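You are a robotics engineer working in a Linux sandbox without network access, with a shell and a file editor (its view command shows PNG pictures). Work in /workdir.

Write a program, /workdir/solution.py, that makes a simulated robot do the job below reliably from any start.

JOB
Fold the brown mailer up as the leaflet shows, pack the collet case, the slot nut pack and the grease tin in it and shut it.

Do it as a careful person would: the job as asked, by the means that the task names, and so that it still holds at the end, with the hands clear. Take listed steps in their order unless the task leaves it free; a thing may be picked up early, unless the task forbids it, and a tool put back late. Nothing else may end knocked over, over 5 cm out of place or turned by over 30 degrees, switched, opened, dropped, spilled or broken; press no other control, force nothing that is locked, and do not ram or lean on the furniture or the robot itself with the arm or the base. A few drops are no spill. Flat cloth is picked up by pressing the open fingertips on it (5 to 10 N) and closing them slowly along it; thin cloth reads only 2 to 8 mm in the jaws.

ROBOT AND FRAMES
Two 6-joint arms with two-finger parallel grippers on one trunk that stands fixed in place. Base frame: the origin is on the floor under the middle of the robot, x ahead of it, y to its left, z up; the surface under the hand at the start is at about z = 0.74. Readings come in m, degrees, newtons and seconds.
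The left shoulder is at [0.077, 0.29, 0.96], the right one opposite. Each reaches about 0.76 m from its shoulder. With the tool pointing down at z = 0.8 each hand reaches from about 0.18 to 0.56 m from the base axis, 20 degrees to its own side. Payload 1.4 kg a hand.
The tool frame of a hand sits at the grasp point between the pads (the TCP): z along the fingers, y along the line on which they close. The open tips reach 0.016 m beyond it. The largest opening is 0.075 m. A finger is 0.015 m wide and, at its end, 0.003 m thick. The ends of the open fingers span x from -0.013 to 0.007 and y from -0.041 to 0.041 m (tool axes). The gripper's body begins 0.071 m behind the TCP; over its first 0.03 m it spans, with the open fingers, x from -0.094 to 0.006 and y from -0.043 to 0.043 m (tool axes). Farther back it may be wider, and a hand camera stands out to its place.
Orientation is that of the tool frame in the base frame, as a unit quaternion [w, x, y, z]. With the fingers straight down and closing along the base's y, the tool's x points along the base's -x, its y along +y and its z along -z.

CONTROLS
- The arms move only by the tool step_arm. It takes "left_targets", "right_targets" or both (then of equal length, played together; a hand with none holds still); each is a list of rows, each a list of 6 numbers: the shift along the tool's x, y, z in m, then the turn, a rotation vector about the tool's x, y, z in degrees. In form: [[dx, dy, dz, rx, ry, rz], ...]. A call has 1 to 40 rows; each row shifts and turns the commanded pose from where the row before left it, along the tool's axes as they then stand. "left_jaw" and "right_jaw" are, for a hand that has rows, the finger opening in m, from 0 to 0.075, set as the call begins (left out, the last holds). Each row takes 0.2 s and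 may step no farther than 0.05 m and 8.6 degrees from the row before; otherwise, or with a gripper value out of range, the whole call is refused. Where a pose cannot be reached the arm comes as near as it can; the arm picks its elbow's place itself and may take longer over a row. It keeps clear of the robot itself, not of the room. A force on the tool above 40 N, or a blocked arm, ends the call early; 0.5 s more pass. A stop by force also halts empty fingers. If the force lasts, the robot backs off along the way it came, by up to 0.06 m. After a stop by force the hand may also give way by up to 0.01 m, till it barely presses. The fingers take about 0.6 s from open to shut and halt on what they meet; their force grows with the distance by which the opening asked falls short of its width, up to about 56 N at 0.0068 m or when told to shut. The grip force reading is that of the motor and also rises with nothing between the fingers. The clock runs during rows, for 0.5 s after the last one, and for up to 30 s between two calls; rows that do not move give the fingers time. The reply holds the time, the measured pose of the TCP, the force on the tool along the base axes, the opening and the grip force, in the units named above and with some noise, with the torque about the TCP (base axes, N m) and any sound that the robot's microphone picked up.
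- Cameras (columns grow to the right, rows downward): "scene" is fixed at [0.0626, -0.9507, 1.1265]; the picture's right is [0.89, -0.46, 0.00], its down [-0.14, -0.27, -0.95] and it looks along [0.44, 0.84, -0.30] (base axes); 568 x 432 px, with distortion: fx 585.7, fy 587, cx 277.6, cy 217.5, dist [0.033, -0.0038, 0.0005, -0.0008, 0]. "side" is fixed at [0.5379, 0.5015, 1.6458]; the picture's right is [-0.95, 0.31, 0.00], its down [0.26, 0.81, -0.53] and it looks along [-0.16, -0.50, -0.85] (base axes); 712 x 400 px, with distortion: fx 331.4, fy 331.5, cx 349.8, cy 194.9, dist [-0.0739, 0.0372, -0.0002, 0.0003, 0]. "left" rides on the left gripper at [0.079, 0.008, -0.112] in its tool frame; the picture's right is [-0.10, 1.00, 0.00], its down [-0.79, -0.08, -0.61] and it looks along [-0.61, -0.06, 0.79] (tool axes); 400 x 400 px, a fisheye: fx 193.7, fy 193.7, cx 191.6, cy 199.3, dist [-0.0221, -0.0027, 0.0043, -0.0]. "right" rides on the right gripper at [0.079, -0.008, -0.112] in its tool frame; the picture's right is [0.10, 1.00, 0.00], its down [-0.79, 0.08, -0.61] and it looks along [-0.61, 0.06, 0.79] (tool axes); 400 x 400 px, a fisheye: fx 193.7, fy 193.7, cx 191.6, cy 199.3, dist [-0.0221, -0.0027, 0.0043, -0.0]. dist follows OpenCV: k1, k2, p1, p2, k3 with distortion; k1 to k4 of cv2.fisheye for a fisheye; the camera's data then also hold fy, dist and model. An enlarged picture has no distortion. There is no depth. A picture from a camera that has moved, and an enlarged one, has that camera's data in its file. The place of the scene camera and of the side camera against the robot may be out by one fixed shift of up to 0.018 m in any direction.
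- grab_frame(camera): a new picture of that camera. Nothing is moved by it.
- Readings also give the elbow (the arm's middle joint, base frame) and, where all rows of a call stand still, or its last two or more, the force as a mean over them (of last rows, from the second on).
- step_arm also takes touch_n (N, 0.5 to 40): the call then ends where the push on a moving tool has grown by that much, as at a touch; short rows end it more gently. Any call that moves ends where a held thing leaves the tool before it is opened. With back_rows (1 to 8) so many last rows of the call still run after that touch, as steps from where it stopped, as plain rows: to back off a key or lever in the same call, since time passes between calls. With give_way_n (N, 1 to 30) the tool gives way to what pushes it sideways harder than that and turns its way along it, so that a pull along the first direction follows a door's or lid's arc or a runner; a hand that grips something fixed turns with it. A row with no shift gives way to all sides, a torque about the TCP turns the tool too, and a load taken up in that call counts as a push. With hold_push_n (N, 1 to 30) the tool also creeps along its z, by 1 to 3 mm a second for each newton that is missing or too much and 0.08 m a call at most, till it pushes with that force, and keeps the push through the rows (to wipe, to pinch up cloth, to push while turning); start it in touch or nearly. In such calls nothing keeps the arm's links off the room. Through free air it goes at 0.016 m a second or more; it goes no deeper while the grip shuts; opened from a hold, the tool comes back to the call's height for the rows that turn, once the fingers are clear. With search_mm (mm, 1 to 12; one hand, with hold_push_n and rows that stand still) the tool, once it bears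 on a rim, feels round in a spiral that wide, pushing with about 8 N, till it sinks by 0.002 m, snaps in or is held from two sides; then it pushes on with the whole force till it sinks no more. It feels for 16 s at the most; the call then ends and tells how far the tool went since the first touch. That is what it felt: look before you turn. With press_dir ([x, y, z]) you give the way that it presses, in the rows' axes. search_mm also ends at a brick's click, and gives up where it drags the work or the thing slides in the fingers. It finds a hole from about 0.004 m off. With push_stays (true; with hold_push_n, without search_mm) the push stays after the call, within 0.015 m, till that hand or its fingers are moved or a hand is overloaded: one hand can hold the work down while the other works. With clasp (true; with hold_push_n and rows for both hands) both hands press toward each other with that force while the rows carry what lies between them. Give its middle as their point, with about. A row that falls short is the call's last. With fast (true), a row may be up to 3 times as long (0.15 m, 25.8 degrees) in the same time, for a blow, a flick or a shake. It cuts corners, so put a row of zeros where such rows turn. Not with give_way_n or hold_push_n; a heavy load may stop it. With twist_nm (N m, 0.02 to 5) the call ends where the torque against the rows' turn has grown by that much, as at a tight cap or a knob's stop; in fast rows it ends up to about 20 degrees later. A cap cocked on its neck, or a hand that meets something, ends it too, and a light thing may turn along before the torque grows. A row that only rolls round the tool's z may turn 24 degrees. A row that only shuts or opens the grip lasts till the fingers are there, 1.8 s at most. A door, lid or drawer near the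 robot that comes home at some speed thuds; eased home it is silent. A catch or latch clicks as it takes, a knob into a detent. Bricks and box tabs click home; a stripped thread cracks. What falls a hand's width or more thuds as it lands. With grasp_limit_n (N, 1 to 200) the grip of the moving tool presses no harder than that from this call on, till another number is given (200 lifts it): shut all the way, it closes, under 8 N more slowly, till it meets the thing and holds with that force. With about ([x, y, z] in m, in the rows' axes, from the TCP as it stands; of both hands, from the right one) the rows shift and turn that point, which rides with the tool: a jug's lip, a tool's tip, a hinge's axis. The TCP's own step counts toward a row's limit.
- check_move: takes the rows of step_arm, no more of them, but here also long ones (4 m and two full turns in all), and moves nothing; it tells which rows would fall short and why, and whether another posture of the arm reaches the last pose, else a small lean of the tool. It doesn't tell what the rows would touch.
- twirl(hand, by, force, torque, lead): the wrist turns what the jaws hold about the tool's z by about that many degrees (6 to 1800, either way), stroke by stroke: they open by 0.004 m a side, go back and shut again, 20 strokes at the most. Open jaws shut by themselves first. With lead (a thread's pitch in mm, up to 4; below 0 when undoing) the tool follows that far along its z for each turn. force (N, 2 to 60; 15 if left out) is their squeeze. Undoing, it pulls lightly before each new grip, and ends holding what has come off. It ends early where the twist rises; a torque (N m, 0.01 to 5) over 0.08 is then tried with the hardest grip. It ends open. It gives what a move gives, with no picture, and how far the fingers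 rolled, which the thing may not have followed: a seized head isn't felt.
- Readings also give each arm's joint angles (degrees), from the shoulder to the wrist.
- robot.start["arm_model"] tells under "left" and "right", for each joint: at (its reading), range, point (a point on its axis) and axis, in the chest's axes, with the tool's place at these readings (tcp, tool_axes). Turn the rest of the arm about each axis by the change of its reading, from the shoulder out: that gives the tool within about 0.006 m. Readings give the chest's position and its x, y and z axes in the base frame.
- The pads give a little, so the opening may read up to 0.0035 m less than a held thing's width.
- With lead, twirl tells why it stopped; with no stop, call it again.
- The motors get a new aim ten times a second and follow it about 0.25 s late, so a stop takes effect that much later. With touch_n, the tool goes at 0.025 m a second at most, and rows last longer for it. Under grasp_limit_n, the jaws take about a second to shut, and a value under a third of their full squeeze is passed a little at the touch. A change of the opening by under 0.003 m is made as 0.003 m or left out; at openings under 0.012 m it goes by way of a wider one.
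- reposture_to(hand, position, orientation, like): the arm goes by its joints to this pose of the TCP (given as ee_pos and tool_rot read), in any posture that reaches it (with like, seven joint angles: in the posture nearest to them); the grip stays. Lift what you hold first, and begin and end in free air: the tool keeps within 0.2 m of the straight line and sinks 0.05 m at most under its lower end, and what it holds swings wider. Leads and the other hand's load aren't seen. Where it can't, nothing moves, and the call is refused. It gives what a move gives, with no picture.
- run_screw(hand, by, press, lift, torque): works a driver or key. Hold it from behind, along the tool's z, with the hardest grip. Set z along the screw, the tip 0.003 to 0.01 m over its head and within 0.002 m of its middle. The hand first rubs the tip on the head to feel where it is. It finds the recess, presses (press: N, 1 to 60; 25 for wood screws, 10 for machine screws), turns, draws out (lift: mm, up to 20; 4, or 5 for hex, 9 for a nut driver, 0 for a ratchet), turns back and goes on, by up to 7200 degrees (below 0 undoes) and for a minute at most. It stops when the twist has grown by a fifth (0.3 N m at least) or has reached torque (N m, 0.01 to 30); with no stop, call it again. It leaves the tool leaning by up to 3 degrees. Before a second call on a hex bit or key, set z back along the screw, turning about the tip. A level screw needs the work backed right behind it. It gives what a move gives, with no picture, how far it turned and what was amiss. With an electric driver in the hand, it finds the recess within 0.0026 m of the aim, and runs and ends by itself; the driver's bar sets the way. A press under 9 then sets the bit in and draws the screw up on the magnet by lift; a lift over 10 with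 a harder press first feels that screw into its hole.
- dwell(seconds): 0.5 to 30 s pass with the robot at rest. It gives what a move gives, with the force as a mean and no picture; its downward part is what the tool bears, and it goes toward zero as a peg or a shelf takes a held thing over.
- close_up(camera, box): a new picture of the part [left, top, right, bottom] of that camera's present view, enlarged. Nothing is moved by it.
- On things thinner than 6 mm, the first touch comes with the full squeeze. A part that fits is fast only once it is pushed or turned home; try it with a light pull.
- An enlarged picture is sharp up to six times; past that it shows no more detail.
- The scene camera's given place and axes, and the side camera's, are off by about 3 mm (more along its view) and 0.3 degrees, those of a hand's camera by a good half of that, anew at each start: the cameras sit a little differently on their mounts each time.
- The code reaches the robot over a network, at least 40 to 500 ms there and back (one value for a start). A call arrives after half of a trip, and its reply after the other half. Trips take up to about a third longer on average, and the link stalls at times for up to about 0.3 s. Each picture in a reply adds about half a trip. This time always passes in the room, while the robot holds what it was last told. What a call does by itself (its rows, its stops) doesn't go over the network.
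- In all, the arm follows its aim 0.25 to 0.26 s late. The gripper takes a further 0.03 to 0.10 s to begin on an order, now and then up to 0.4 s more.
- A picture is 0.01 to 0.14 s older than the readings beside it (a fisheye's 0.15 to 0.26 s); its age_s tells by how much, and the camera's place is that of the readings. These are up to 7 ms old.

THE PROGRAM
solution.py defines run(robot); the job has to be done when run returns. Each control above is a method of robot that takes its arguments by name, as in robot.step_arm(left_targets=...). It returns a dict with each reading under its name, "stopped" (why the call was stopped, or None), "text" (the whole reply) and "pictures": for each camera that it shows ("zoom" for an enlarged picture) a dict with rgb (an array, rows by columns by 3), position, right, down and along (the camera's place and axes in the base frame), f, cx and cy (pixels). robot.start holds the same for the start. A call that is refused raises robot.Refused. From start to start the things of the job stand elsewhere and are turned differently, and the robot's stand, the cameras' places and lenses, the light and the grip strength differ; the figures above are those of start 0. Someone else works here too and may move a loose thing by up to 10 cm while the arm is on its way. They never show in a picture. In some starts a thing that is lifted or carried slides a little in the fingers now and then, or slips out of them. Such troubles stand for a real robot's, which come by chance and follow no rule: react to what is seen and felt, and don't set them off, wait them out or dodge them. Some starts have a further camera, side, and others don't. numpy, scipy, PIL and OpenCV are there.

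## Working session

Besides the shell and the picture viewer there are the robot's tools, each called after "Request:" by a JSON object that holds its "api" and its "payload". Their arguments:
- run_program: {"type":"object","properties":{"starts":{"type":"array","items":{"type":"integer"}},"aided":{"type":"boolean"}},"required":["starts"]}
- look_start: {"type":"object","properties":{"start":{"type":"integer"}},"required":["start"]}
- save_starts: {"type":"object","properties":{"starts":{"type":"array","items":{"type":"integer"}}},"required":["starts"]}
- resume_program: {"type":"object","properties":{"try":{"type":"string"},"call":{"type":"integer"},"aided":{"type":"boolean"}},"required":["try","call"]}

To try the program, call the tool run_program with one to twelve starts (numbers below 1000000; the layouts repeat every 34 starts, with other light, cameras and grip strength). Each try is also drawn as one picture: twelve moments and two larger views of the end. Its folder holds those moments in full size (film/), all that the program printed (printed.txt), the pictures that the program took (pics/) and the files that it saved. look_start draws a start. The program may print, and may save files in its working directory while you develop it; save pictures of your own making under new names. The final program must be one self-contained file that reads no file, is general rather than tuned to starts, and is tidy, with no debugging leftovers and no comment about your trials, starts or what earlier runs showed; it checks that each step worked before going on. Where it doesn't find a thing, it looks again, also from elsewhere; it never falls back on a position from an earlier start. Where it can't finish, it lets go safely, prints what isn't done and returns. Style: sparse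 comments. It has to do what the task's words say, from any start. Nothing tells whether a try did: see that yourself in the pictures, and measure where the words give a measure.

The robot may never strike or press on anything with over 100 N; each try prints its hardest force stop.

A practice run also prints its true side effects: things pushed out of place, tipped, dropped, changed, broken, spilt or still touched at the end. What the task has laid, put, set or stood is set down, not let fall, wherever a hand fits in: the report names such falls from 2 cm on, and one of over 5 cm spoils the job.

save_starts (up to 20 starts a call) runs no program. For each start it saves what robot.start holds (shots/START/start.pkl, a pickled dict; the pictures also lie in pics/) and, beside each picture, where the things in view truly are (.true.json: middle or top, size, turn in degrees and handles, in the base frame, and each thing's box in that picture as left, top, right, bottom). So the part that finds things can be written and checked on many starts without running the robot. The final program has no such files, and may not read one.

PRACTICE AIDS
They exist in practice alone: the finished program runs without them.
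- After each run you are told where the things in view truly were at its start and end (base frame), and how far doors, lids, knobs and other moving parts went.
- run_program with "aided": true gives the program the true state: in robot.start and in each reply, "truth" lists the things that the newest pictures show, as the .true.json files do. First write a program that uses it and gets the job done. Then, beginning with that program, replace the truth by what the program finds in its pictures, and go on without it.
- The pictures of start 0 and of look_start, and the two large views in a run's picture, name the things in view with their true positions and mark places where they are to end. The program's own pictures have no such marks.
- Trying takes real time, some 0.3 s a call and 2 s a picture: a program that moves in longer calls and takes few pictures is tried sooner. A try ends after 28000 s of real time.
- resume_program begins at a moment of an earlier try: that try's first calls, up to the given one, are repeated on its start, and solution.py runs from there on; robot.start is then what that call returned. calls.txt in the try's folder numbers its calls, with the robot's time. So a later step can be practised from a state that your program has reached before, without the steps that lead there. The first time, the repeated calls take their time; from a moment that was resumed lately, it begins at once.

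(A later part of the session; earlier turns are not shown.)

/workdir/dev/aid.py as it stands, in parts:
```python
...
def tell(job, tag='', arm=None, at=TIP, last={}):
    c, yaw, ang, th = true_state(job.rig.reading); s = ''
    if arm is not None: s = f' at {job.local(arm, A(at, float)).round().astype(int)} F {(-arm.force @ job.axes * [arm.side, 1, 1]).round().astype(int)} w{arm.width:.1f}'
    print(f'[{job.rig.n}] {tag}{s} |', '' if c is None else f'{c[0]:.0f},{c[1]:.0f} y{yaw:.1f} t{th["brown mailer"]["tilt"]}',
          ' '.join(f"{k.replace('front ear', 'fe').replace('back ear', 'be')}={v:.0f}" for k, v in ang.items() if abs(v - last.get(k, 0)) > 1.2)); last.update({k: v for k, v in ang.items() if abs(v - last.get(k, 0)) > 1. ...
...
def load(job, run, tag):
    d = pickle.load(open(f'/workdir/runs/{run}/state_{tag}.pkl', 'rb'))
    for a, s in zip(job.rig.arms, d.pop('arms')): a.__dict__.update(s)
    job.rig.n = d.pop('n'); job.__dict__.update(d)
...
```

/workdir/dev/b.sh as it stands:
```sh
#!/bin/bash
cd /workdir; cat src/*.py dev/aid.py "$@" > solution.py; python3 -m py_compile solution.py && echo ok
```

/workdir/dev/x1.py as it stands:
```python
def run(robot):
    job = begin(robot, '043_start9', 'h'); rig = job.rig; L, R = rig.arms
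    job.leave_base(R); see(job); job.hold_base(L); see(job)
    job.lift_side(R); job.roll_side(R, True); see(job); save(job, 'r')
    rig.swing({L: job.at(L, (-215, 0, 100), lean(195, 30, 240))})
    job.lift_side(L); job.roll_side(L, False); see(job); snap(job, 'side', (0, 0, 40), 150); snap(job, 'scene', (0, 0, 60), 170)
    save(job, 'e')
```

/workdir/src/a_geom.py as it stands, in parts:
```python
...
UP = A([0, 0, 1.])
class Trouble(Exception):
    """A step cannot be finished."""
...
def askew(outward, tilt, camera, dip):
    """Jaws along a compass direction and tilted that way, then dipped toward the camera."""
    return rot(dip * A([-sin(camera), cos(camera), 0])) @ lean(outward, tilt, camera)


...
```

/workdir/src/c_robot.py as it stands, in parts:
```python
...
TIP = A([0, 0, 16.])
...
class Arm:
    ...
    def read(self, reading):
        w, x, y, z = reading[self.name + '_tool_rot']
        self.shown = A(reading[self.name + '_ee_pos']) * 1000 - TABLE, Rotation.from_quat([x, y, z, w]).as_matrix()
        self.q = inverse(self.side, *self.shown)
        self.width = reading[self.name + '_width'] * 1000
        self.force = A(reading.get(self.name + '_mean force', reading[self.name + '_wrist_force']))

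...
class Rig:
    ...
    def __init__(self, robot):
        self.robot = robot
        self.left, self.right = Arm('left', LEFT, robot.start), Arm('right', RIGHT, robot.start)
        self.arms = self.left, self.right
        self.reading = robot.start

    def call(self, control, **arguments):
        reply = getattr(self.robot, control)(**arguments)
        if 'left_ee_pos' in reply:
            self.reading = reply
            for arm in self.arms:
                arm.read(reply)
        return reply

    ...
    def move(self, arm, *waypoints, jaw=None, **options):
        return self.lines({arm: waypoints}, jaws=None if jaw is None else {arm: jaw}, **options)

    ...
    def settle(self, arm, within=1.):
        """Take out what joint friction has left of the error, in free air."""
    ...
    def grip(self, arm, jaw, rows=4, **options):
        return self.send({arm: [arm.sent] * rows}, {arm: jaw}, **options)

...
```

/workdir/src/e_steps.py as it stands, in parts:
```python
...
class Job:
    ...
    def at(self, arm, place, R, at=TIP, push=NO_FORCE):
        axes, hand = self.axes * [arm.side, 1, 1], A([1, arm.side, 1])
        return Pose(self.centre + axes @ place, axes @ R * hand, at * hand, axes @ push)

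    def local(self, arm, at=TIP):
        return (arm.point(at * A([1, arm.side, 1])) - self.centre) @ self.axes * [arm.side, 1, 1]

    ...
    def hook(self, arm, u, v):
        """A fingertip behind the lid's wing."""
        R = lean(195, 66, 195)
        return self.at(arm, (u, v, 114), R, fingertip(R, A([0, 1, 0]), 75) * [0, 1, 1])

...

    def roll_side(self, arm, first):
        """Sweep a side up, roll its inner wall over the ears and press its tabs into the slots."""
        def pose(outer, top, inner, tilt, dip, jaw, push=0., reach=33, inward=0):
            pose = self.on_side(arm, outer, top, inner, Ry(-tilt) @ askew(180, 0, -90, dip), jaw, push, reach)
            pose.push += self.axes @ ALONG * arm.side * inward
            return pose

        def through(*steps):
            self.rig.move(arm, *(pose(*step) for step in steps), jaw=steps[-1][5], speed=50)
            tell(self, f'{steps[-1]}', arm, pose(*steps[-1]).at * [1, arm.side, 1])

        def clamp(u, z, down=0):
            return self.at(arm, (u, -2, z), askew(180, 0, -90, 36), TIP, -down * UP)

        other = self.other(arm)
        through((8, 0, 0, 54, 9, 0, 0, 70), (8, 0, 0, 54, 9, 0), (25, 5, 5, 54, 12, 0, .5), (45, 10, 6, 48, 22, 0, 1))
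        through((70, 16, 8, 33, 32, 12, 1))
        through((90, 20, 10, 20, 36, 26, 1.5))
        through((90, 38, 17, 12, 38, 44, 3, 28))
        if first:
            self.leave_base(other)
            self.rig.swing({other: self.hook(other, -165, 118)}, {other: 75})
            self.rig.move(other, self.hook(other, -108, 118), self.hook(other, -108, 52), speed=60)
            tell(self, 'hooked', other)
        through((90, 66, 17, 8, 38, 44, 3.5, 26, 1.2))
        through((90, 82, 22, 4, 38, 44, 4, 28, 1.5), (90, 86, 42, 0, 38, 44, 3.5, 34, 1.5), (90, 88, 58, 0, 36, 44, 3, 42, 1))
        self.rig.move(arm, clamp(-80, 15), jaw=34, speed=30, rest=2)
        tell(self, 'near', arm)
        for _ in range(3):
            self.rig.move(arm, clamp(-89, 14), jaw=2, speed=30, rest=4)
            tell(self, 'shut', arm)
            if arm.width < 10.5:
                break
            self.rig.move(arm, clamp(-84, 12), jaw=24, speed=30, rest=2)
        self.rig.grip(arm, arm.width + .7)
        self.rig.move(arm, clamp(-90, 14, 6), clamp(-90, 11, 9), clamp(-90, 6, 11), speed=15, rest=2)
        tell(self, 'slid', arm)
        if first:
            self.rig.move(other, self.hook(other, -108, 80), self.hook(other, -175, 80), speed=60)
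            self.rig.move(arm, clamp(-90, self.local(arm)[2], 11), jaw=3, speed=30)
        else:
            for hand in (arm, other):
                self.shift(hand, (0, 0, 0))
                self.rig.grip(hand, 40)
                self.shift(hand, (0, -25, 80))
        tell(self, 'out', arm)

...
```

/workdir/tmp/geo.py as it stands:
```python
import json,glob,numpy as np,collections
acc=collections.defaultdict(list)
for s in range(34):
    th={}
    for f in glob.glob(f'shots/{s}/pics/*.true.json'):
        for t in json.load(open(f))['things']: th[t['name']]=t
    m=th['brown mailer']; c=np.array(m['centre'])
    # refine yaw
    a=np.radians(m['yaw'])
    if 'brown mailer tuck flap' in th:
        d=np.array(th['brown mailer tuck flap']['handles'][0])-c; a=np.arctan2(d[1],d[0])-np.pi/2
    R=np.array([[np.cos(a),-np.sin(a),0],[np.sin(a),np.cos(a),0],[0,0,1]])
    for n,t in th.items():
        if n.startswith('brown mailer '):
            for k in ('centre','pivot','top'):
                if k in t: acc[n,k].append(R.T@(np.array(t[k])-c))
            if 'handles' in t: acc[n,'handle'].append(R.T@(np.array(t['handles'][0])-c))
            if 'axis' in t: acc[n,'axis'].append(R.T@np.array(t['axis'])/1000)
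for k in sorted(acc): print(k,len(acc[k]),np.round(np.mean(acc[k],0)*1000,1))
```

```bash
cd /workdir && cat dev/geo.py; cat tmp/c2.py; cat runs/058_start9/printed.txt | cut -c1-170 | head -50
```

```text
# offline clearance checks
exec(open('/workdir/src/a_geom.py').read()); exec(open('/workdir/src/b_model.py').read())
np.set_printoptions(precision=1, suppress=True, linewidth=200)
def _box(lo, hi, s):
    g = np.stack(np.meshgrid(*[np.linspace(a, b, max(2, int((b - a) / s) + 1)) for a, b in zip(lo, hi)], indexing='ij'), -1).reshape(-1, 3)
    return g[((abs(g - lo) < 1e-6) | (abs(g - hi) < 1e-6)).any(1)]
def _finger():
    P = []
    for h in list(np.arange(0, 30, 2.5)) + list(np.arange(30, 77, 4)):
        x0 = np.interp(h, [0, 40, 52, 56, 66, 67, 76], [-5, -47, -75, -96, -96, -45, -45]); th = np.interp(h, [0, 25, 62], [3, 8, 22])
        for x in np.linspace(x0, 7, int((7 - x0) / 6) + 2):
            P += [(x, 0, 16 - h), (x, th, 16 - h)]
        P += [(x0, th / 2, 16 - h), (7, th / 2, 16 - h)]
    return A(P)
FING = _finger()
BODY = np.r_[_box((-94, -43, -84), (6, 43, -60), 9), _box((-94, -16, -106), (-74, 16, -84), 10),
             [(-44 + 30 * cos(a), 30 * sin(a), z) for a in range(0, 360, 30) for z in range(-200, -84, 14)]]
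CAM = np.r_[_box((66, -13, -137), (96, 13, -107), 10), [(x, 0, -125) for x in range(-10, 70, 8)]]
def hand(side, p, R, jaw):
    f = FING + [0, jaw / 2, 0]; q = inverse(side, p, R); _, _, pts, ax = forward(side, q)
    d = dict(fp=f, fm=f * [1, -1, 1], body=BODY, cam=CAM + [0, 8 * side, 0]); d = {k: p + v @ R.T for k, v in d.items()}
    d['tip'] = np.r_[d['fp'][FING[:, 2] > 8], d['fm'][FING[:, 2] > 8]]
    d['fp'] = d['fp'][FING[:, 2] <= 8]; d['fm'] = d['fm'][FING[:, 2] <= 8]
    l = unit(pts[4] - pts[3]); o = np.cross(l, ax[3])
    mot = [pts[4] + ax[4] * s + 30 * (l * cos(a) + ax[3] * sin(a)) for a in range(0, 360, 45) for s in (-100, -65, -30)] if 0 else []
    ring = lambda c, e1, e2, r: [c + r * (e1 * cos(a) + e2 * sin(a)) for a in range(0, 360, 45)]
    for s in (35, 65, 100): mot += ring(pts[4] + side * ax[4] * s, l, ax[3], 30)
    for s in (-35, 0, 35): mot += ring(pts[3] + ax[3] * s, l, o, 33)
    e = unit(pts[3] - pts[2])
    for s in np.linspace(0, 1, 8): mot += ring(pts[2] + (pts[3] - pts[2]) * s, ax[3], np.cross(e, ax[3]), 30)
    d['arm'] = A(mot)
    return d
def pdist(P, name, fr):
    R, t = fr[name]; L = (P - t) @ R; poly = A(PANELS[name][3], float); e = np.roll(poly, -1, 0) - poly
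    d = L[:, None, :2] - poly; s = np.clip((d * e).sum(-1) / (e * e).sum(-1), 0, 1)
    dd = np.linalg.norm(d - s[..., None] * e, axis=-1).min(1); ins = ((e[:, 0] * d[..., 1] - e[:, 1] * d[..., 0]) >= 0).all(1)
    return np.hypot(np.where(ins, 0, dd), L[:, 2]) - 1.5
class World:
    def __init__(s, x=380, y=40, yaw=-90): s.c = A([x, y, 0.]); s.B = Rz(yaw)
    def pose(s, P, R, t): return s.c + s.B @ (A(P, float) - R @ t), s.B @ R
    def parts(s, side, P, R, t, jaw): return {k: (v - s.c) @ s.B for k, v in hand(side, *s.pose(P, R, t), jaw).items()}
    def check(s, side, P, R, t, jaw, ang, skip=(), other=None):
        out = [(leeway(side, *s.pose(P, R, t)), 'joint')]; fr = panel_frames(ang); H = s.parts(side, P, R, t, jaw)
        for k, v in H.items():
            if k != 'tip' and (k, 'table') not in skip: out.append((v[:, 2].min(), k + '-table'))
            for n in NAMES:
                if (k, n) in skip or (k == 'tip' and 'tip' in skip) or (k[0] == 'f' and ('f', n) in skip): continue
                out.append((pdist(v, n, fr).min(), k + '-' + n))
            w = v @ s.B.T + s.c
            if k != 'arm': out.append((np.hypot(np.maximum(w[:, 0] - 150, 0), np.maximum(abs(w[:, 2] - 130) - 35, 0)).min(), k + '-plate'))
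        if other is not None:
            from scipy.spatial import cKDTree
            T = cKDTree(np.vstack(list(other.values())))
            for k, v in H.items(): out.append((T.query(v)[0].min(), k + '-other'))
        return sorted(out)
def fmt(o, n=4): return ', '.join(f'{k} {d:.0f}' for d, k in o[:n])
def draw(views, states, size=330):
    rows = []
    for ang, hands in states:
        fr = panel_frames(ang); ims = []
        for az, el in views:
            d = -A([cos(el) * cos(az), cos(el) * sin(az), sin(el)]); r = unit(np.cross(d, UP)); dn = np.cross(d, r); M = A([r, dn, d]); k = size / 520
            im = np.full((size, size, 3), 255, 'u1'); it = []; px = lambda P: (((P - [0, 20, 70]) @ M.T)[:, :2] * k + size / 2).round().astype('i4')
            for n in NAMES:
                P = np.c_[A(PANELS[n][3], float), np.zeros(len(PANELS[n][3]))] @ fr[n][0].T + fr[n][1]
                sh = .75 + .25 * abs(fr[n][0][:, 2] @ unit([.3, -.5, .8])); cv2.fillPoly(im, [px(P)], (int(140 * sh), int(195 * sh), int(235 * sh)))
            for n in NAMES:
                P = np.c_[A(PANELS[n][3], float), np.zeros(len(PANELS[n][3]))] @ fr[n][0].T + fr[n][1]; cv2.polylines(im, [px(P)], True, (20, 60, 110), 1, cv2.LINE_AA)
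            for H, col in zip(hands, ((200, 0, 0), (0, 120, 0))):
                for kk, v in H.items():
                    for p in px(v):
                        if 0 <= p[0] < size and 0 <= p[1] < size: cv2.circle(im, tuple(int(a) for a in p), 1 if kk in ('cam', 'arm') else 0, (0, 0, 255) if kk == 'cam' else col, -1)
            ims.append(im)
        rows.append(np.hstack(ims))
    cv2.imwrite('/workdir/tmp/a.png', np.vstack(rows))
def search(side, items, x0, free=(0, 1, 2), xs=(350, 430), cap=15, n=250, seed=0, y=40):
    """items: list of (P, at, jaw, ang, skip, other); one orientation for all"""
    rng = np.random.default_rng(seed)
    def score(x):
        R = lean(*x); o = []
        for P, at, jaw, ang, skip, oth in items:
            for k, xc in enumerate(xs):
                w = World(xc, y)
                if k == 0: o += w.check(side, P, R, at, jaw, ang, skip, oth)[:3]
                else: o.append((leeway(side, *w.pose(P, R, at)), 'joint'))
        o.sort(); return -np.log(sum(np.exp(-min(d, 60) / 3) for d, _ in o)) * 3, o
    x = A(x0, float); best, bo = score(x)
    for i in range(n):
        t = x.copy(); t[list(free)] += rng.normal(size=len(free)) * rng.choice([3, 10, 30]); t[1] = abs(t[1]); s, o = score(t)
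        if s > best: x, best, bo = t, s, o
    return x.round(), fmt(bo, 5)
TIP = A([0, 0, 16.])
def soft(o, T=3): return -np.log(sum(np.exp(-min(d, 60) / T) for d, _ in o)) * T
def climb(score, x0, scale, n=200, seed=0):
    rng = np.random.default_rng(seed); x = A(x0, float); best, bo = score(x)
    for i in range(n):
        t = x + rng.normal(size=len(x)) * A(scale) * rng.choice([.3, 1, 2]) * (rng.random(len(x)) < .6); s, o = score(t)
        if s > best: x, best, bo = t, s, o
    return x.round(), fmt(sorted(bo), 7)
CORNER = A([6, 0, 16.])
def compl(side, p, R, at):
    q = inverse(side, p, R); p, R, pts, ax = forward(side, q); J = np.cross(ax, p + R @ at - pts)
    return (J / (A([80, 80, 80, 10, 10, 10.]) * 1000)[:, None]).T @ J
def reach(H):
    V = np.vstack(list(H.values())); V = V[abs(V[:, 0]) > 190]
    return (V[:, 1] - .73 * V[:, 2]).max() if len(V) else -999
def chk(P, R, at, jaw, ang, skip=('tip',), xc=385, y=60, other=None, n=4):
    """left-hand notation; reports joints for both arms and the reach toward the leaflet for the right"""
    M = A([-1, 1, 1]); P = A(P, float); Pm, Rm, am = P * M, (R.T * M).T * [1, -1, 1], at * [1, -1, 1]; w = World(xc, y)
    o = [c for c in w.check(1, P, R, at, jaw, ang, skip, other) if c[1] != 'joint']
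    j = [round(min(leeway(1, *World(x, y).pose(P, R, at)), leeway(-1, *World(x, y).pose(Pm, Rm, am)))) for x in (335, 385, 430)]
    return f'{fmt(o, n)} | joints {j} reach {reach(w.parts(-1, Pm, Rm, am, jaw)):.0f}'
exec(open('/workdir/dev/geo.py').read())
AL=A([1,0,0.]); M=A([-1,1,1])
base={'front':88,'back':90,'front earL':90,'back earL':90,'front earR':90,'back earR':90,'outerL':90,'topL':85,'innerL':95}
def mir(P,R,at): return A(P,float)*M,(R.T*M).T*[1,-1,1],at*[1,-1,1]
w=World(385,60)
def others():
    out=[]
    for P,tilt,dip,jaw in (((-75,-3,91),20,36,26),((-57,-3,51),4,38,44),((-64,-3,25),0,36,44)):
        R=Ry(-tilt)@askew(180,0,-90,dip); at=fingertip(R,AL,jaw)*[0,1,1]
        out.append(np.vstack(list(w.parts(-1,*mir(P,R,at),jaw).values())))
    return {'all':np.vstack(out)}
O=others()
print('old',chk((-24,3,3),lean(188,44,183),CORNER,0,base,('tip',('f','base'),('fp','table'),('fm','table')),other=O))
for u,v,tilt,dip in ((-70,0,0,33),(-70,4,0,36),(-65,2,10,33),(-55,2,20,33),(-70,-4,0,28),(-70,-12,0,20),(-70,-20,0,12)):
    R=Ry(-tilt)@askew(180,0,-90,dip)
    print(u,v,tilt,dip,chk((u,v,3),R,CORNER,0,base,('tip',('f','base'),('fp','table'),('fm','table')),other=O,n=6))
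print()
base['back']=91
SK=('tip',('f','base'),('fp','table'),('fm','table'))
def score(x):
    u,v,tw,tilt,cam=x; R=lean(tw,tilt,cam); o=[]
    for xc,y in ((350,40),(400,90),(400,30)):
        for sd in (1,-1):
            ww=World(xc,y)
            for dz in (0,35):
                P=A([u,v,3+dz]); 
                if sd==1: o+=ww.check(1,P,R,CORNER,0,base,SK,O if (xc,dz,y)==(400,0,90) and 0 else None)[:4]
                else: o+=ww.check(-1,*mir(P,R,CORNER),0,{k[:-1]+'R' if k[-1]=='L' else k[:-1]+'L' if k[-1]=='R' else k:a for k,a in base.items()},SK)[:4]
    o+=[c for c in w.check(1,(u,v,3),R,CORNER,0,base,SK,O) if 'other' in c[1]]
    return soft(o),o
for x0 in ((-24,3,195,42,185),(-35,-5,215,25,185),(-40,0,240,30,225)):
    print(climb(score,x0,(8,5,8,5,8),60))
[133] prised 51 r50 at [-182    1   39] F [ 4 -1 -1] w52.0 | 399,35 y-86.9 t0 front=83 back=80 feL=84 beL=79 feR=83 beR=79 topR=33 innerR=16
[134] let go at [-203    1   46] F [ 0 -1  0] w51.7 | 399,35 y-86.9 t0 topR=12 innerR=2
[141] under at [-190   -2    4] F [ 1 -2  1] w31.7 | 399,35 y-86.9 t0 
[143] (45, 10, 6, 48, 22, 0, 1) at [-154   -3   71] F [ 1 -1  1] w0.0 | 399,35 y-86.7 t0 outerR=42 topR=17 innerR=4
[144] (70, 16, 8, 33, 32, 12, 1) at [-113   -4   90] F [ 2 -3  1] w11.9 | 399,35 y-86.7 t0 back=78 feR=84 beR=83 outerR=67 topR=23 innerR=8
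[145] (90, 20, 10, 20, 36, 26, 1.5) at [-75  -4  91] F [ 3  0 -1] w25.8 | 399,35 y-86.9 t0 feR=90 beR=91 outerR=90
[146] (90, 38, 17, 12, 38, 44, 3, 28) at [-61  -4  82] F [ 1  0 -3] w43.8 | 399,35 y-86.9 t0 beR=93 topR=42 innerR=14
[149] hooked at [-101   18  117] F [ 0 -2  1] w75.0 | 399,35 y-86.5 t0 back=90 wingL=4 beR=90 topR=43
[150] (90, 66, 17, 8, 38, 44, 3.5, 26, 1.2) at [-54  -4  66] F [ 1  0 -2] w43.8 | 399,35 y-86.5 t0 topR=66
[151] (90, 88, 58, 0, 36, 44, 3, 42, 1) at [-65  -3  21] F [-1  1 -2] w43.9 | 399,35 y-86.5 t0 topR=78 innerR=75
[152] near at [-81  -1  17] F [ 1  1 -2] w34.1 | 399,30 y-86.3 t0 innerR=72
[153] shut at [-85   0  17] F [-1  0 -2] w8.5 | 399,39 y-85.7 t1 lid=2 topR=70 innerR=110
  [155] stopped: stopped in row 4 (right hand): the held thing left the tool; the commanded pose is now the measured one
[155] slid at [-85   0  17] F [ 1  1 -2] w8.4 | 399,38 y-85.7 t1 
[157] out at [-87  -3  14] F [ -1   0 -13] w8.6 | 399,38 y-85.7 t1 wingL=2
saved r at call 157
[162] prised 50 r52 at [-183    3   40] F [ 4  0 -1] w52.3 | 399,37 y-86.0 t0 outerL=2 topL=29 innerL=16
[163] let go at [-207    0   42] F [ 0 -1  0] w52.0 | 399,37 y-86.0 t1 outerL=-0 topL=11 innerL=2
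[170] under at [-191    0    2] F [ 1 -1  0] w32.0 | 399,37 y-86.0 t1 
[172] (45, 10, 6, 48, 22, 0, 1) at [-155   -2   71] F [ 1 -2  1] w0.0 | 399,36 y-86.0 t1 back=87 beL=82 outerL=40 topL=16 innerL=5 topR=71 innerR=109
[173] (70, 16, 8, 33, 32, 12, 1) at [-117   -2   91] F [ 1 -1  1] w11.9 | 399,36 y-86.1 t1 beL=86 outerL=66 topL=19 innerL=7
[174] (90, 20, 10, 20, 36, 26, 1.5) at [-79  -3  91] F [1 1 0] w25.9 | 399,36 y-86.0 t0 feL=90 beL=90 outerL=90 topL=21
[175] (90, 38, 17, 12, 38, 44, 3, 28) at [-68  -3  79] F [ 2  0 -3] w43.8 | 399,36 y-86.0 t0 topL=40 innerL=14
[176] (90, 66, 17, 8, 38, 44, 3.5, 26, 1.2) at [-60  -3  64] F [ 1  0 -3] w43.9 | 399,36 y-86.0 t0 topL=68
[177] (90, 88, 58, 0, 36, 44, 3, 42, 1) at [-65  -1  21] F [ 0  1 -2] w43.9 | 399,36 y-86.2 t0 topL=85 innerL=67
[178] near at [-77   1  18] F [ 1  1 -2] w34.1 | 399,36 y-86.3 t0 outerL=88 innerL=63
[179] shut at [-89   1  18] F [-3 -1 -1] w8.5 | 399,36 y-86.3 t0 back=85 outerL=90 topL=67 innerL=113
  [181] text: heard: click, click
[181] slid at [-89  -4   4] F [ -1   0 -11] w9.7 | 399,36 y-86.3 t0 front=84 topL=80 innerL=100
[187] out at [-92 -25  87] F [-1  0  0] w39.7 | 384,14 y-90.3 t16 front=88 back=87 lid=1 feR=87 beR=87 outerR=71 topR=47 innerR=73
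saved e at call 189
```

```bash
cd /workdir
python3 - <<'E'
s=open('src/c_robot.py').read()
s=s.replace("""        self.reading = robot.start

""","""        self.reading = robot.start
        self.clicks = 0

""")
s=s.replace("""            self.reading = reply
""","""            self.reading = reply
            self.clicks += sum(line.count('click') for line in reply['text'].split('\\n') if 'heard' in line)
""")
open('src/c_robot.py','w').write(s)
s=open('src/e_steps.py').read()
a=s.index("        self.rig.move(arm, clamp(-80, 15), jaw=34"); b=s.index("        if first:\n            self.rig.move(other, self.hook(other, -108, 80)")
s=s[:a]+"""        self.rig.move(arm, clamp(-80, 15), jaw=34, speed=30, rest=2)
        tell(self, 'near', arm)
        clicks = self.rig.clicks
        for _ in range(4):
            self.rig.move(arm, clamp(-89, 14), jaw=2, speed=30, rest=4)
            tell(self, 'shut', arm)
            if arm.width < 10.5:
                self.rig.grip(arm, arm.width + .7, 7)
                tell(self, 'eased', arm)
                for _ in range(2):
                    if self.rig.move(arm, clamp(-90, 14, 6), clamp(-90, 11, 9), clamp(-90, 6, 11), speed=15, rest=2):
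                        break
                tell(self, 'slid', arm)
            if self.rig.clicks >= clicks + 2:
                break
            self.rig.move(arm, clamp(-84, 13), jaw=26, speed=30, rest=2)
        else:
            raise Trouble('the tabs of a side wall do not go into their slots')
"""+s[b:]
open('src/e_steps.py','w').write(s)
E
dev/b.sh dev/x1.py; python3 - <<'E'
import json,glob
for s in (9,):
    t=json.load(open(sorted(glob.glob(f'/workdir/shots/{s}/pics/*side.true.json')+glob.glob(f'/workdir/shots/{s}/pics/*scene.true.json'))[-1]))
    for x in (t if isinstance(t,list) else t.get('things',t)):
        if not x['name'].startswith('brown mailer '): print(x)
E
```

```text
ok
{'name': 'brown mailer', 'centre': [0.358, 0.008, 0.741], 'size': [0.186, 0.108, 0.003], 'yaw': -91.0, 'tilt': 0, 'foot_top_z': [0.74, 0.743], 'box': [345, 205, 408, 274]}
{'name': 'collet case', 'centre': [0.331, -0.247, 0.75], 'size': [0.064, 0.042, 0.02], 'yaw': 106.0, 'tilt': 0, 'foot_top_z': [0.74, 0.76], 'box': [343, 151, 347, 160]}
{'name': 'slot nut pack', 'centre': [0.457, -0.354, 0.751], 'size': [0.056, 0.038, 0.022], 'yaw': -76.0, 'tilt': 0, 'foot_top_z': [0.74, 0.762], 'box': [294, 133, 314, 154]}
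{'name': 'grease tin', 'centre': [0.347, 0.286, 0.749], 'size': [0.044, 0.044, 0.019], 'yaw': -118.0, 'tilt': 0, 'foot_top_z': [0.74, 0.759], 'box': [412, 328, 434, 351]}
```

Request:
{"api": "resume_program", "payload": {"try": "043_start9", "call": 125, "aided": true}}

```text
start 9: the program crashed; ended at 427 s after 43 calls; force stops 0; side effects: none; picture: runs/059_start9/film.png
truly, at the start (base frame, m): brown mailer middle [0.358, 0.008, 0.741], turned -91.0 degrees; collet case middle [0.331, -0.247, 0.75], turned 106.0 degrees; brown mailer inside top [0.362, 0.008, 0.743], turned -91.0 degrees; slot nut pack middle [0.457, -0.354, 0.751], turned -76.0 degrees; grease tin middle [0.347, 0.286, 0.749], turned -118.0 degrees; brown mailer right inner wall middle [0.354, -0.171, 0.741], turned to 0.0 degrees (shut 90.0, open 0.0); brown mailer right wall top middle [0.354, -0.142, 0.741], turned to 0.0 degrees (shut 90.0, open 0.0); brown mailer left front ear middle [0.281, 0.123, 0.741], turned to -0.0 degrees (shut 90.0, open 0.0); brown mailer left outer wall middle [0.361, 0.128, 0.741], turned to -0.0 degrees (shut 90.0, open 0.0); brown mailer left wall top middle [0.361, 0.158, 0.741], turned to 0.0 degrees (shut 90.0, open 0.0); brown mailer right outer wall middle [0.355, -0.112, 0.741], turned to -0.0 degrees (shut 90.0, open 0.0); brown mailer left inner wall middle [0.362, 0.187, 0.741], turned to 0.0 degrees (shut 90.0, open 0.0); brown mailer front wall middle [0.278, 0.01, 0.741], turned to 0.0 degrees (shut 90.0, open 0.0); brown mailer right front ear middle [0.276, -0.104, 0.741], turned to -0.0 degrees (shut 90.0, open 0.0); brown mailer right back ear middle [0.434, -0.107, 0.741], turned to 0.0 degrees (shut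 90.0, open 0.0); brown mailer left back ear middle [0.44, 0.12, 0.741], turned to 0.0 degrees (shut 90.0, open 0.0)
truly, at the end (base frame, m): brown mailer middle [0.385, 0.028, 0.741], turned -87.0 degrees; collet case middle [0.331, -0.247, 0.75], turned 106.0 degrees; brown mailer inside top [0.389, 0.029, 0.743], turned -87.0 degrees; slot nut pack middle [0.457, -0.354, 0.751], turned -76.0 degrees; grease tin middle [0.347, 0.286, 0.749], turned -118.0 degrees; brown mailer right inner wall middle [0.39, -0.058, 0.771], turned to 107.2 degrees (shut 90.0, open 0.0); brown mailer right outer wall middle [0.391, -0.065, 0.768], turned to 89.7 degrees (shut 90.0, open 0.0); brown mailer right wall top middle [0.39, -0.062, 0.796], turned to 71.7 degrees (shut 90.0, open 0.0); brown mailer right back ear middle [0.422, -0.06, 0.768], turned to 89.5 degrees (shut 90.0, open 0.0); brown mailer right front ear middle [0.356, -0.064, 0.769], turned to 89.5 degrees (shut 90.0, open 0.0); brown mailer left lid wing middle [0.438, 0.133, 0.848], turned to 2.3 degrees (shut 90.0, open 0.0); brown mailer left back ear middle [0.412, 0.125, 0.768], turned to 78.4 degrees (shut 90.0, open 0.0); brown mailer back wall middle [0.441, 0.032, 0.768], turned to 86.5 degrees (shut 90.0, open 0.0); brown mailer front wall middle [0.328, 0.025, 0.768], turned to 82.6 degrees (shut 90.0, open 0.0); brown mailer right lid wing middle [0.451, -0.069, 0.848], turned to 1.0 degrees (shut 90.0, open 0.0); brown mailer left front ear middle [0.346, 0.119, 0.769], turned to 83.1 degrees (shut 90.0, open 0.0)
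truly, parts that move: brown mailer right inner wall turns from 90 (shut) to 0 (open) degrees: 0 at the start, 0 to 110.8 on the way, 107.2 at the end; brown mailer right wall top turns from 90 (shut) to 0 (open) degrees: 0 at the start, 0 to 77.8 on the way, 71.7 at the end; brown mailer left front ear turns from 90 (shut) to 0 (open) degrees: -0 at the start, -0 to 83.7 on the way, 83.1 at the end; brown mailer left outer wall turns from 90 (shut) to 0 (open) degrees: -0 at the start, -0 to -0 on the way, 0 at the end; brown mailer left wall top turns from 90 (shut) to 0 (open) degrees: 0 at the start, 0 to 0 on the way, -0 at the end; brown mailer right outer wall turns from 90 (shut) to 0 (open) degrees: -0 at the start, -0 to 91 on the way, 89.7 at the end; brown mailer left inner wall turns from 90 (shut) to 0 (open) degrees: 0 at the start, 0 to 0 on the way, -0 at the end; brown mailer front wall turns from 90 (shut) to 0 (open) degrees: 0 at the start, 0 to 82.8 on the way, 82.6 at the end
86.7 t0 
[143] (45, 10, 6, 48, 22, 0, 1) at [-153   -3   71] F [ 1 -1  2] w0.0 | 399,35 y-86.7 t0 outerR=43 topR=14 innerR=5
[144] (70, 16, 8, 33, 32, 12, 1) at [-112   -3   90] F [ 2 -2  0] w11.9 | 399,35 y-86.7 t0 back=78 feR=85 beR=84 outerR=70 topR=18 innerR=7
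[145] (90, 20, 10, 20, 36, 26, 1.5) at [-75  -3  91] F [ 3  0 -1] w25.9 | 399,35 y-86.9 t0 feR=90 beR=91 outerR=90 topR=22 innerR=10
[146] (90, 38, 17, 12, 38, 44, 3, 28) at [-62  -3  80] F [ 2  0 -3] w43.8 | 399,35 y-86.9 t0 feR=94 beR=94 topR=42 innerR=14
[149] hooked at [-101   19  117] F [ 0 -2  1] w75.0 | 399,36 y-86.5 t0 back=88 lid=2 wingL=5 feR=90 beR=90 topR=43
[150] (90, 66, 17, 8, 38, 44, 3.5, 26, 1.2) at [-55  -4  65] F [ 1  0 -2] w43.8 | 399,36 y-86.3 t0 topR=66
[151] (90, 88, 58, 0, 36, 44, 3, 42, 1) at [-64  -2  21] F [-1  1 -1] w43.9 | 399,36 y-86.3 t0 topR=78 innerR=74
[152] near at [-80  -1  18] F [ 2  1 -2] w34.1 | 398,30 y-85.7 t0 wingL=3 innerR=72
[153] shut at [-84   0  18] F [-1  0 -1] w8.5 | 398,39 y-85.7 t1 topR=70 innerR=110
[154] eased at [-86   0  17] F [-1  0  0] w9.4 | 398,38 y-85.5 t0 
[155] slid at [-89  -6   3] F [  0   1 -13] w9.4 | 397,35 y-85.7 t0 topR=76 innerR=105
[157] shut at [-88  -4  11] F [-1  0  0] w8.6 | 394,35 y-85.7 t0 topR=74 innerR=107
[158] eased at [-88  -4  11] F [-1  0  0] w9.5 | 394,35 y-85.7 t0 
[159] slid at [-92 -11   3] F [  0   2 -15] w9.4 | 392,32 y-86.3 t0 
[161] shut at [-87  -3  13] F [-1 -1  0] w8.5 | 393,35 y-86.3 t0 
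[162] eased at [-87  -3  13] F [-1 -1  1] w9.4 | 393,35 y-86.3 t0 lid=1 topR=69 innerR=111
[163] slid at [-92 -11   3] F [  1   3 -15] w9.4 | 390,31 y-86.3 t0 topR=73 innerR=107
[165] shut at [-90  -5  12] F [-1  0  0] w8.5 | 388,33 y-86.3 t0 topR=71 innerR=109
[166] eased at [-89  -5  13] F [0 0 0] w9.5 | 388,33 y-86.3 t0 back=87 topR=69 innerR=111
[167] slid at [-94 -13   3] F [  1   3 -16] w9.5 | 385,29 y-87.0 t0 topR=72 innerR=108
Traceback (most recent call last):
  File "solution.py", line 762, in run
    job.lift_side(R); job.roll_side(R, True); see(job); save(job, 'r')
                      ~~~~~~~~~~~~~^^^^^^^^^
  File "solution.py", line 638, in roll_side
    raise Trouble('the tabs of a side wall do not go into their slots')
<run_path>.Trouble: the tabs of a side wall do not go into their slots
```

```bash
cd /workdir && for r in 053 054 055 056 057; do echo == $r; grep -A9 -m1 -E "near|shut" runs/${r}_start9/printed.txt | cut -c1-150; done; grep -n -i "jaw" runs/057_start9/calls.txt | tail -5 | cut -c1-200
```

```text
== 053
[155] near at [-84  -3  29] F [-1 -1  1] w22.7 | 395,30 y-85.3 t0 front=84 back=88 feL=83 beL=79 wingL=3 feR=89 outerR=89 topR=92 innerR=64
[156] shut at [-84   0  34] F [ 0 -1 -2] w13.0 | 398,34 y-84.4 t2 front=84 back=88 feL=83 beL=79 wingL=3 feR=89 outerR=90 topR=75 innerR=96
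34.2
[157] load at [-90  -7  26] F [-1  0 -7] w9.1 | 393,31 y-85.1 t1 front=84 back=88 feL=83 beL=79 wingL=2 feR=90 outerR=90 topR=71 innerR=109
  [158] text: heard: click, click
[158] slide at [-90  -9  23] F [ -1   2 -18] w9.4 | 393,31 y-85.1 t1 front=87 back=88 feL=83 beL=79 wingL=2 feR=90 outerR=90 topR=81 innerR=99
[159] slide at [-91  -9  13] F [ -1   1 -18] w9.4 | 393,31 y-85.5 t0 front=88 back=88 feL=83 beL=79 wingL=2 feR=90 outerR=90 topR=82 innerR=98
12.6
[161] open at [-89  -3  18] F [ 0  0 -1] w14.2 | 393,31 y-85.5 t0 front=88 back=88 feL=83 beL=79 wingL=2 feR=89 outerR=90 topR=82 innerR=97
0.0
== 054
[152] near at [-86  -2  26] F [ 1  1 -1] w24.2 | 399,29 y-85.7 t0 front=84 back=88 feL=84 beL=79 wingL=3 feR=90 beR=90 outerR=90 topR=89 innerR=67
[153] shut at [-89  -3  27] F [0 0 0] w8.6 | 399,34 y-86.3 t0 front=84 back=90 lid=2 feL=83 beL=79 wingL=2 feR=90 beR=90 outerR=90 topR=70 innerR=110
  [154] text: heard: click, click
[154] slid at [-91  -9   6] F [ -2  -1 -14] w9.2 | 397,33 y-86.3 t0 front=88 back=90 feL=83 beL=78 wingL=2 feR=90 beR=90 outerR=90 topR=83 innerR=97
[158] out at [-90 -26  95] F [ 0 -1  1] w40.2 | 397,33 y-86.3 t0 front=88 back=89 beL=78 wingL=2 feR=89 beR=90 outerR=90 topR=82 innerR=97
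saved r at call 158
  [162] stopped: stopped in row 14 (right hand): the arm was blocked (forearm on something outside); the commanded pose is now 
[166] prised 75 r38 at [-160   -1   37] F [0 0 1] w52.0 | 414,14 y-78.2 t0 front=88 back=90 beL=78 feR=89 beR=90 outerR=90 topR=82 innerR=97
[167] let go at [-181    0   60] F [0 0 0] w52.0 | 414,14 y-78.3 t0 front=88 back=90 wingL=2 feR=89 beR=90 outerR=90 topR=82 innerR=97
[174] under at [-192   -5    2] F [ 4 -3 -5] w31.8 | 414,14 y-78.2 t0 front=88 back=90 feR=89 beR=90 outerR=90 topR=82 innerR=97
== 055
[153] near at [-86  -2  26] F [ 1  2 -1] w24.2 | 398,31 y-85.5 t0 front=84 wingL=3 outerR=89 topR=89 innerR=67
[154] shut at [-88  -1  27] F [-1  0  0] w8.6 | 399,36 y-85.7 t0 topR=71 innerR=109
[155] slid at [-89  -5  23] F [  1   3 -24] w8.6 | 399,36 y-85.7 t1 
[157] out at [-89  -3  25] F [-2  0 -6] w8.6 | 399,36 y-85.7 t1 
saved r at call 157
[162] prised 54 r52 at [-180   -3   42] F [ 4  0 -1] w52.3 | 400,35 y-86.2 t0 outerL=1 topL=36 innerL=16
[163] let go at [-204   -2   48] F [-1 -1  1] w52.0 | 400,35 y-86.2 t0 outerL=-0 topL=14 innerL=2
[170] under at [-190   -6    3] F [ 0 -1  0] w32.0 | 400,35 y-86.4 t0 
[172] (45, 10, 6, 48, 22, 0, 1) at [-155   -5   72] F [ 1 -1  0] w0.0 | 400,35 y-86.4 t1 back=87 beL=81 outerL=39 topL=21 innerL=5 outerR=90
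[173] (70, 16, 8, 33, 32, 12, 1) at [-115   -6   92] F [ 2 -2  1] w11.9 | 400,35 y-86.4 t1 beL=86 outerL=65 topL=25 innerL=8
== 056
[155] near g1.6 at [-83  -1  26] F [-1 -1  0] w24.4 | 396,30 y-84.9 t0 front=84 back=88 lid=1 feL=83 beL=79 wingL=2 feR=89 outerR=89 topR=92 innerR=64
[156] shut g44.4 at [-86  -1  27] F [0 0 0] w8.6 | 396,34 y-84.9 t1 back=89 outerR=90 topR=71 innerR=109
[157] ease g5.2 at [-87  -1  27] F [0 0 0] w9.4 | 396,32 y-84.5 t0 topR=70
[158] slide g5.2 at [-89  -2  26] F [-2 -1 -4] w9.4 | 396,32 y-84.9 t1 topR=74 innerR=107
  [159] text: heard: click, click
[159] slide g5.7 at [-89  -3  22] F [-1  0 -9] w9.4 | 396,32 y-85.1 t1 front=87 topR=81 innerR=99
[160] slide g5.4 at [-93 -10   9] F [-2 -1 -8] w9.4 | 394,29 y-85.1 t0 
[162] open g0.1 at [-92  -6  12] F [0 0 0] w30.4 | 394,28 y-85.1 t0 innerR=97
== 057
[153] near at [-86  -3  25] F [ 1  1 -1] w24.2 | 397,30 y-85.1 t0 back=87 wingL=3 outerR=89 topR=87 innerR=70
[154] shut at [-88  -2  26] F [-1  0  1] w8.5 | 399,36 y-86.0 t0 back=88 topR=70 innerR=110
  [156] text: heard: click, click
[156] slid at [-88  -3  18] F [  0   1 -11] w9.4 | 399,36 y-85.7 t0 front=88 topR=80 innerR=100
[158] out at [-89  -3  17] F [-2 -2 -9] w8.6 | 399,36 y-85.7 t0 
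saved r at call 158
[163] prised 51 r53 at [-184   -3   41] F [ 4 -2 -1] w52.3 | 399,35 y-86.0 t0 outerL=2 topL=30 innerL=16
[164] let go at [-206   -1   45] F [-1 -1  0] w52.0 | 399,35 y-86.0 t0 outerL=-1 topL=11 innerL=2
[170] under at [-190   -5    4] F [ 2 -1  0] w32.2 | 400,35 y-86.1 t0 
[172] (45, 10, 6, 48, 22, 0, 1) at [-155   -4   72] F [ 2 -1  1] w0.0 | 400,34 y-86.1 t1 beL=82 outerL=39 topL=17 innerL=6 outerR=90
```

```bash
cd /workdir && python3 - <<'E'
s=open('src/e_steps.py').read()
a=s.index("        self.rig.move(arm, clamp(-80, 15), jaw=34"); b=s.index("        if first:\n            self.rig.move(other, self.hook(other, -108, 80)")
s=s[:a]+"        self.lock_side(arm)\n"+s[b:]
s=s.replace("""        def clamp(u, z, down=0):
            return self.at(arm, (u, -2, z), askew(180, 0, -90, 36), TIP, -down * UP)

        other = self.other(arm)""","        other = self.other(arm)")
s=s.replace("self.rig.move(arm, clamp(-90, self.local(arm)[2], 11), jaw=3, speed=30)","self.rig.move(arm, self.clamp(arm, -90, self.local(arm)[2], 11), jaw=3, speed=30)")
s=s.replace("    def roll_side(self, arm, first):","""    def clamp(self, arm, u, z, down=0):
        return self.at(arm, (u, -2, z), askew(180, 0, -90, 36), TIP, -down * UP)

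    def lock_side(self, arm):
        \"\"\"Squeeze a rolled side together, then let the pads drag its inner wall down till both tabs click.\"\"\"
        rig, clicks = self.rig, self.rig.clicks
        rig.move(arm, self.clamp(arm, -80, 18), jaw=34, speed=30, rest=2)
        tell(self, 'near', arm)
        for height, slack in ((20, .2), (24, .6), (14, .2), (22, 0)):
            rig.move(arm, self.clamp(arm, -89, height), jaw=2, speed=30, rest=4)
            tell(self, 'shut', arm)
            if arm.width < 10.5:
                width = arm.width
                rig.grip(arm, width + 3.5)
                rig.grip(arm, width - slack)
                tell(self, f'eased {rig.reading[arm.name + "_gripper_force"]}', arm)
                for _ in range(2):
                    if rig.move(arm, *(self.clamp(arm, -90, height - sink, push) for sink, push in ((0, 8), (3, 15), (7, 20))), speed=15, rest=2):
                        break
                tell(self, f'slid {rig.reading[arm.name + "_gripper_force"]}', arm)
            if rig.clicks >= clicks + 2:
                return
            rig.move(arm, self.clamp(arm, -86, 16), jaw=20, speed=30, rest=2)
        raise Trouble('the tabs of a side wall do not go into their slots')

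    def roll_side(self, arm, first):""")
open('src/e_steps.py','w').write(s)
E
dev/b.sh dev/x1.py
```

```text
ok
```

Request:
{"api": "resume_program", "payload": {"try": "043_start9", "call": 125, "aided": true}}

```text
start 9: the program crashed; ended at 436 s after 47 calls; force stops 0; side effects: mailer left dust is still touched; mailer right side is still touched; mailer right inner is still touched; picture: runs/060_start9/film.png
truly, at the start (base frame, m): brown mailer middle [0.358, 0.008, 0.741], turned -91.0 degrees; collet case middle [0.331, -0.247, 0.75], turned 106.0 degrees; brown mailer inside top [0.362, 0.008, 0.743], turned -91.0 degrees; slot nut pack middle [0.457, -0.354, 0.751], turned -76.0 degrees; grease tin middle [0.347, 0.286, 0.749], turned -118.0 degrees; brown mailer right inner wall middle [0.354, -0.171, 0.741], turned to 0.0 degrees (shut 90.0, open 0.0); brown mailer right wall top middle [0.354, -0.142, 0.741], turned to 0.0 degrees (shut 90.0, open 0.0); brown mailer left front ear middle [0.281, 0.123, 0.741], turned to -0.0 degrees (shut 90.0, open 0.0); brown mailer left outer wall middle [0.361, 0.128, 0.741], turned to -0.0 degrees (shut 90.0, open 0.0); brown mailer left wall top middle [0.361, 0.158, 0.741], turned to 0.0 degrees (shut 90.0, open 0.0); brown mailer right outer wall middle [0.355, -0.112, 0.741], turned to -0.0 degrees (shut 90.0, open 0.0); brown mailer left inner wall middle [0.362, 0.187, 0.741], turned to 0.0 degrees (shut 90.0, open 0.0); brown mailer front wall middle [0.278, 0.01, 0.741], turned to 0.0 degrees (shut 90.0, open 0.0); brown mailer right front ear middle [0.276, -0.104, 0.741], turned to -0.0 degrees (shut 90.0, open 0.0); brown mailer right back ear middle [0.434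, -0.107, 0.741], turned to 0.0 degrees (shut 90.0, open 0.0); brown mailer left back ear middle [0.44, 0.12, 0.741], turned to 0.0 degrees (shut 90.0, open 0.0)
truly, at the end (base frame, m): brown mailer middle [0.392, 0.027, 0.744], turned -84.0 degrees; collet case middle [0.331, -0.247, 0.75], turned 106.0 degrees; brown mailer inside top [0.396, 0.028, 0.745], turned -84.0 degrees; slot nut pack middle [0.457, -0.354, 0.751], turned -76.0 degrees; grease tin middle [0.347, 0.286, 0.749], turned -118.0 degrees; brown mailer right inner wall middle [0.4, -0.054, 0.775], turned to 103.7 degrees (shut 90.0, open 0.0); brown mailer right outer wall middle [0.401, -0.066, 0.772], turned to 89.1 degrees (shut 90.0, open 0.0); brown mailer right front ear middle [0.367, -0.065, 0.773], turned to 89.3 degrees (shut 90.0, open 0.0); brown mailer right wall top middle [0.4, -0.062, 0.8], turned to 64.7 degrees (shut 90.0, open 0.0); brown mailer left lid wing middle [0.443, 0.136, 0.848], turned to 2.6 degrees (shut 90.0, open 0.0); brown mailer right back ear middle [0.433, -0.059, 0.772], turned to 89.3 degrees (shut 90.0, open 0.0); brown mailer front wall middle [0.334, 0.022, 0.77], turned to 82.6 degrees (shut 90.0, open 0.0); brown mailer left back ear middle [0.415, 0.125, 0.769], turned to 78.3 degrees (shut 90.0, open 0.0); brown mailer back wall middle [0.448, 0.033, 0.77], turned to 84.9 degrees (shut 90.0, open 0.0); brown mailer right lid wing middle [0.463, -0.066, 0.851], turned to 1.0 degrees (shut 90.0, open 0.0); brown mailer left front ear middle [0.348, 0.117, 0.77], turned to 82.9 degrees (shut 90.0, open 0.0)
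truly, parts that move: brown mailer right inner wall turns from 90 (shut) to 0 (open) degrees: 0 at the start, 0 to 112 on the way, 103.7 at the end; brown mailer right wall top turns from 90 (shut) to 0 (open) degrees: 0 at the start, 0 to 76.6 on the way, 64.7 at the end; brown mailer left front ear turns from 90 (shut) to 0 (open) degrees: -0 at the start, -0 to 83.7 on the way, 82.9 at the end; brown mailer left outer wall turns from 90 (shut) to 0 (open) degrees: -0 at the start, -0 to -0 on the way, 0 at the end; brown mailer left wall top turns from 90 (shut) to 0 (open) degrees: 0 at the start, 0 to 0 on the way, -0 at the end; brown mailer right outer wall turns from 90 (shut) to 0 (open) degrees: -0 at the start, -0 to 90.9 on the way, 89.1 at the end; brown mailer left inner wall turns from 90 (shut) to 0 (open) degrees: 0 at the start, 0 to 0 on the way, -0 at the end; brown mailer front wall turns from 90 (shut) to 0 (open) degrees: 0 at the start, 0 to 82.8 on the way, 82.6 at the end
 1.5) at [-75  -3  91] F [ 1  1 -1] w25.9 | 399,35 y-86.9 t0 feR=90 beR=91 outerR=90 topR=22 innerR=10
[146] (90, 38, 17, 12, 38, 44, 3, 28) at [-60  -3  83] F [ 1  1 -3] w43.8 | 399,35 y-86.9 t0 feR=93 beR=93 topR=41 innerR=15
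[149] hooked at [-101   18  117] F [ 0 -2  1] w75.0 | 399,36 y-86.9 t0 back=89 lid=2 wingL=4 feR=90 beR=90 topR=42
[150] (90, 66, 17, 8, 38, 44, 3.5, 26, 1.2) at [-53  -3  66] F [ 1  1 -2] w43.9 | 399,36 y-86.9 t0 topR=65
[151] (90, 88, 58, 0, 36, 44, 3, 42, 1) at [-63  -1  22] F [ 0  2 -2] w43.9 | 399,36 y-86.9 t0 topR=77 innerR=74
[152] near at [-81   0  22] F [ 2  1 -2] w34.1 | 398,30 y-85.5 t0 wingL=2 innerR=71
[153] shut at [-86   0  22] F [-1  0  0] w8.4 | 399,38 y-86.3 t1 topR=68 innerR=112
[155] eased 24.6 at [-87   0  21] F [0 0 0] w8.8 | 398,37 y-85.7 t0 wingL=4 topR=70 innerR=110
[156] slid 24.3 at [-91  -8  12] F [  0   3 -24] w8.8 | 398,36 y-85.7 t1 
[158] shut at [-97 -10  16] F [-1  0  2] w8.5 | 396,25 y-85.6 t2 wingL=2
[160] eased 13.2 at [-96  -9  18] F [0 0 0] w9.0 | 398,26 y-86.3 t2 wingL=4 topR=68 innerR=112
[161] slid 14.7 at [-102  -25    2] F [  0   2 -21] w9.2 | 388,22 y-86.5 t0 wingL=2 topR=72 innerR=108
[163] shut at [-90  -5  13] F [ 1  2 -6] w8.5 | 391,32 y-85.7 t0 back=87 topR=71 innerR=109
[165] eased 9.7 at [-89  -4  13] F [ 1  0 -2] w9.1 | 392,33 y-86.3 t0 topR=69 innerR=111
[166] slid 9.7 at [-93 -12   0] F [ -2   1 -20] w9.1 | 391,33 y-86.3 t0 topR=75 innerR=105
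[168] shut at [-93  -5  19] F [-1 -1  1] w8.6 | 387,29 y-86.0 t1 topR=74 innerR=106
  [170] stopped: stopped in row 4 (right hand): the held thing left the tool; the commanded pose is now the measured one
[170] eased 59.5 at [-93  -5  20] F [ 0 -1  0] w8.4 | 388,29 y-86.5 t0 topR=69 innerR=111
[171] slid 59.5 at [-97 -12  11] F [  1   3 -25] w8.3 | 387,29 y-86.5 t0 
Traceback (most recent call last):
  File "solution.py", line 767, in run
    job.lift_side(R); job.roll_side(R, True); see(job); save(job, 'r')
                      ~~~~~~~~~~~~~^^^^^^^^^
  File "solution.py", line 643, in roll_side
    self.lock_side(arm)
    ~~~~~~~~~~~~~~^^^^^
  File "solution.py", line 618, in lock_side
    raise Trouble('the tabs of a side wall do not go into their slots')
<run_path>.Trouble: the tabs of a side wall do not go into their slots
```

```bash
cd /workdir && python3 - <<'E'
s=open('src/e_steps.py').read()
a=s.index("    def lock_side(self, arm):"); b=s.index("    def roll_side(self, arm, first):")
s=s[:a]+'''    def lock_side(self, arm):
        """Squeeze a rolled side together and drag its tabs into the slots, then press them home from above."""
        rig, clicks = self.rig, self.rig.clicks
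        rig.move(arm, self.clamp(arm, -80, 18), jaw=34, speed=30, rest=2)
        tell(self, 'near', arm)
        for height in (22, 14, 18):
            rig.move(arm, self.clamp(arm, -89, height), jaw=2, speed=30, rest=4)
            tell(self, 'shut', arm)
            if arm.width < 10.5:
                break
            rig.move(arm, self.clamp(arm, -84, 14), jaw=24, speed=30, rest=2)
        rig.grip(arm, arm.width + .7, 6)
        tell(self, f'eased {rig.reading[arm.name + "_gripper_force"]}', arm)
        for _ in range(2):
            if rig.move(arm, *(self.clamp(arm, -89, height - sink, push) for sink, push in ((0, 5), (3, 9), (7, 11))), speed=15, rest=2):
                break
        tell(self, f'slid {rig.reading[arm.name + "_gripper_force"]}', arm)
        if rig.clicks < clicks + 2:
            u = self.local(arm)[0]
            rig.move(arm, self.clamp(arm, u, 14), jaw=17, speed=30, rest=2)
            tell(self, 'open', arm)
            u = self.local(arm)[0]
            rig.move(arm, self.clamp(arm, u, 72), speed=60)
            tell(self, 'up', arm)
            rig.grip(arm, 0)
            rig.settle(arm)
            for step in ((60, 0), (58, 5), (58, 12), (57, 20)):
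                rig.move(arm, self.clamp(arm, u + 1.5, *step), speed=20)
                tell(self, f'press {step}', arm)
            rig.move(arm, self.clamp(arm, u, 57), self.clamp(arm, u, 70), speed=40)
            rig.grip(arm, 26)
            rig.move(arm, self.clamp(arm, u, 16), speed=60)
        if rig.clicks < clicks + 2:
            raise Trouble('the tabs of a side wall do not go into their slots')

'''+s[b:]
open('src/e_steps.py','w').write(s)
E
dev/b.sh dev/x1.py
```

```text
ok
```

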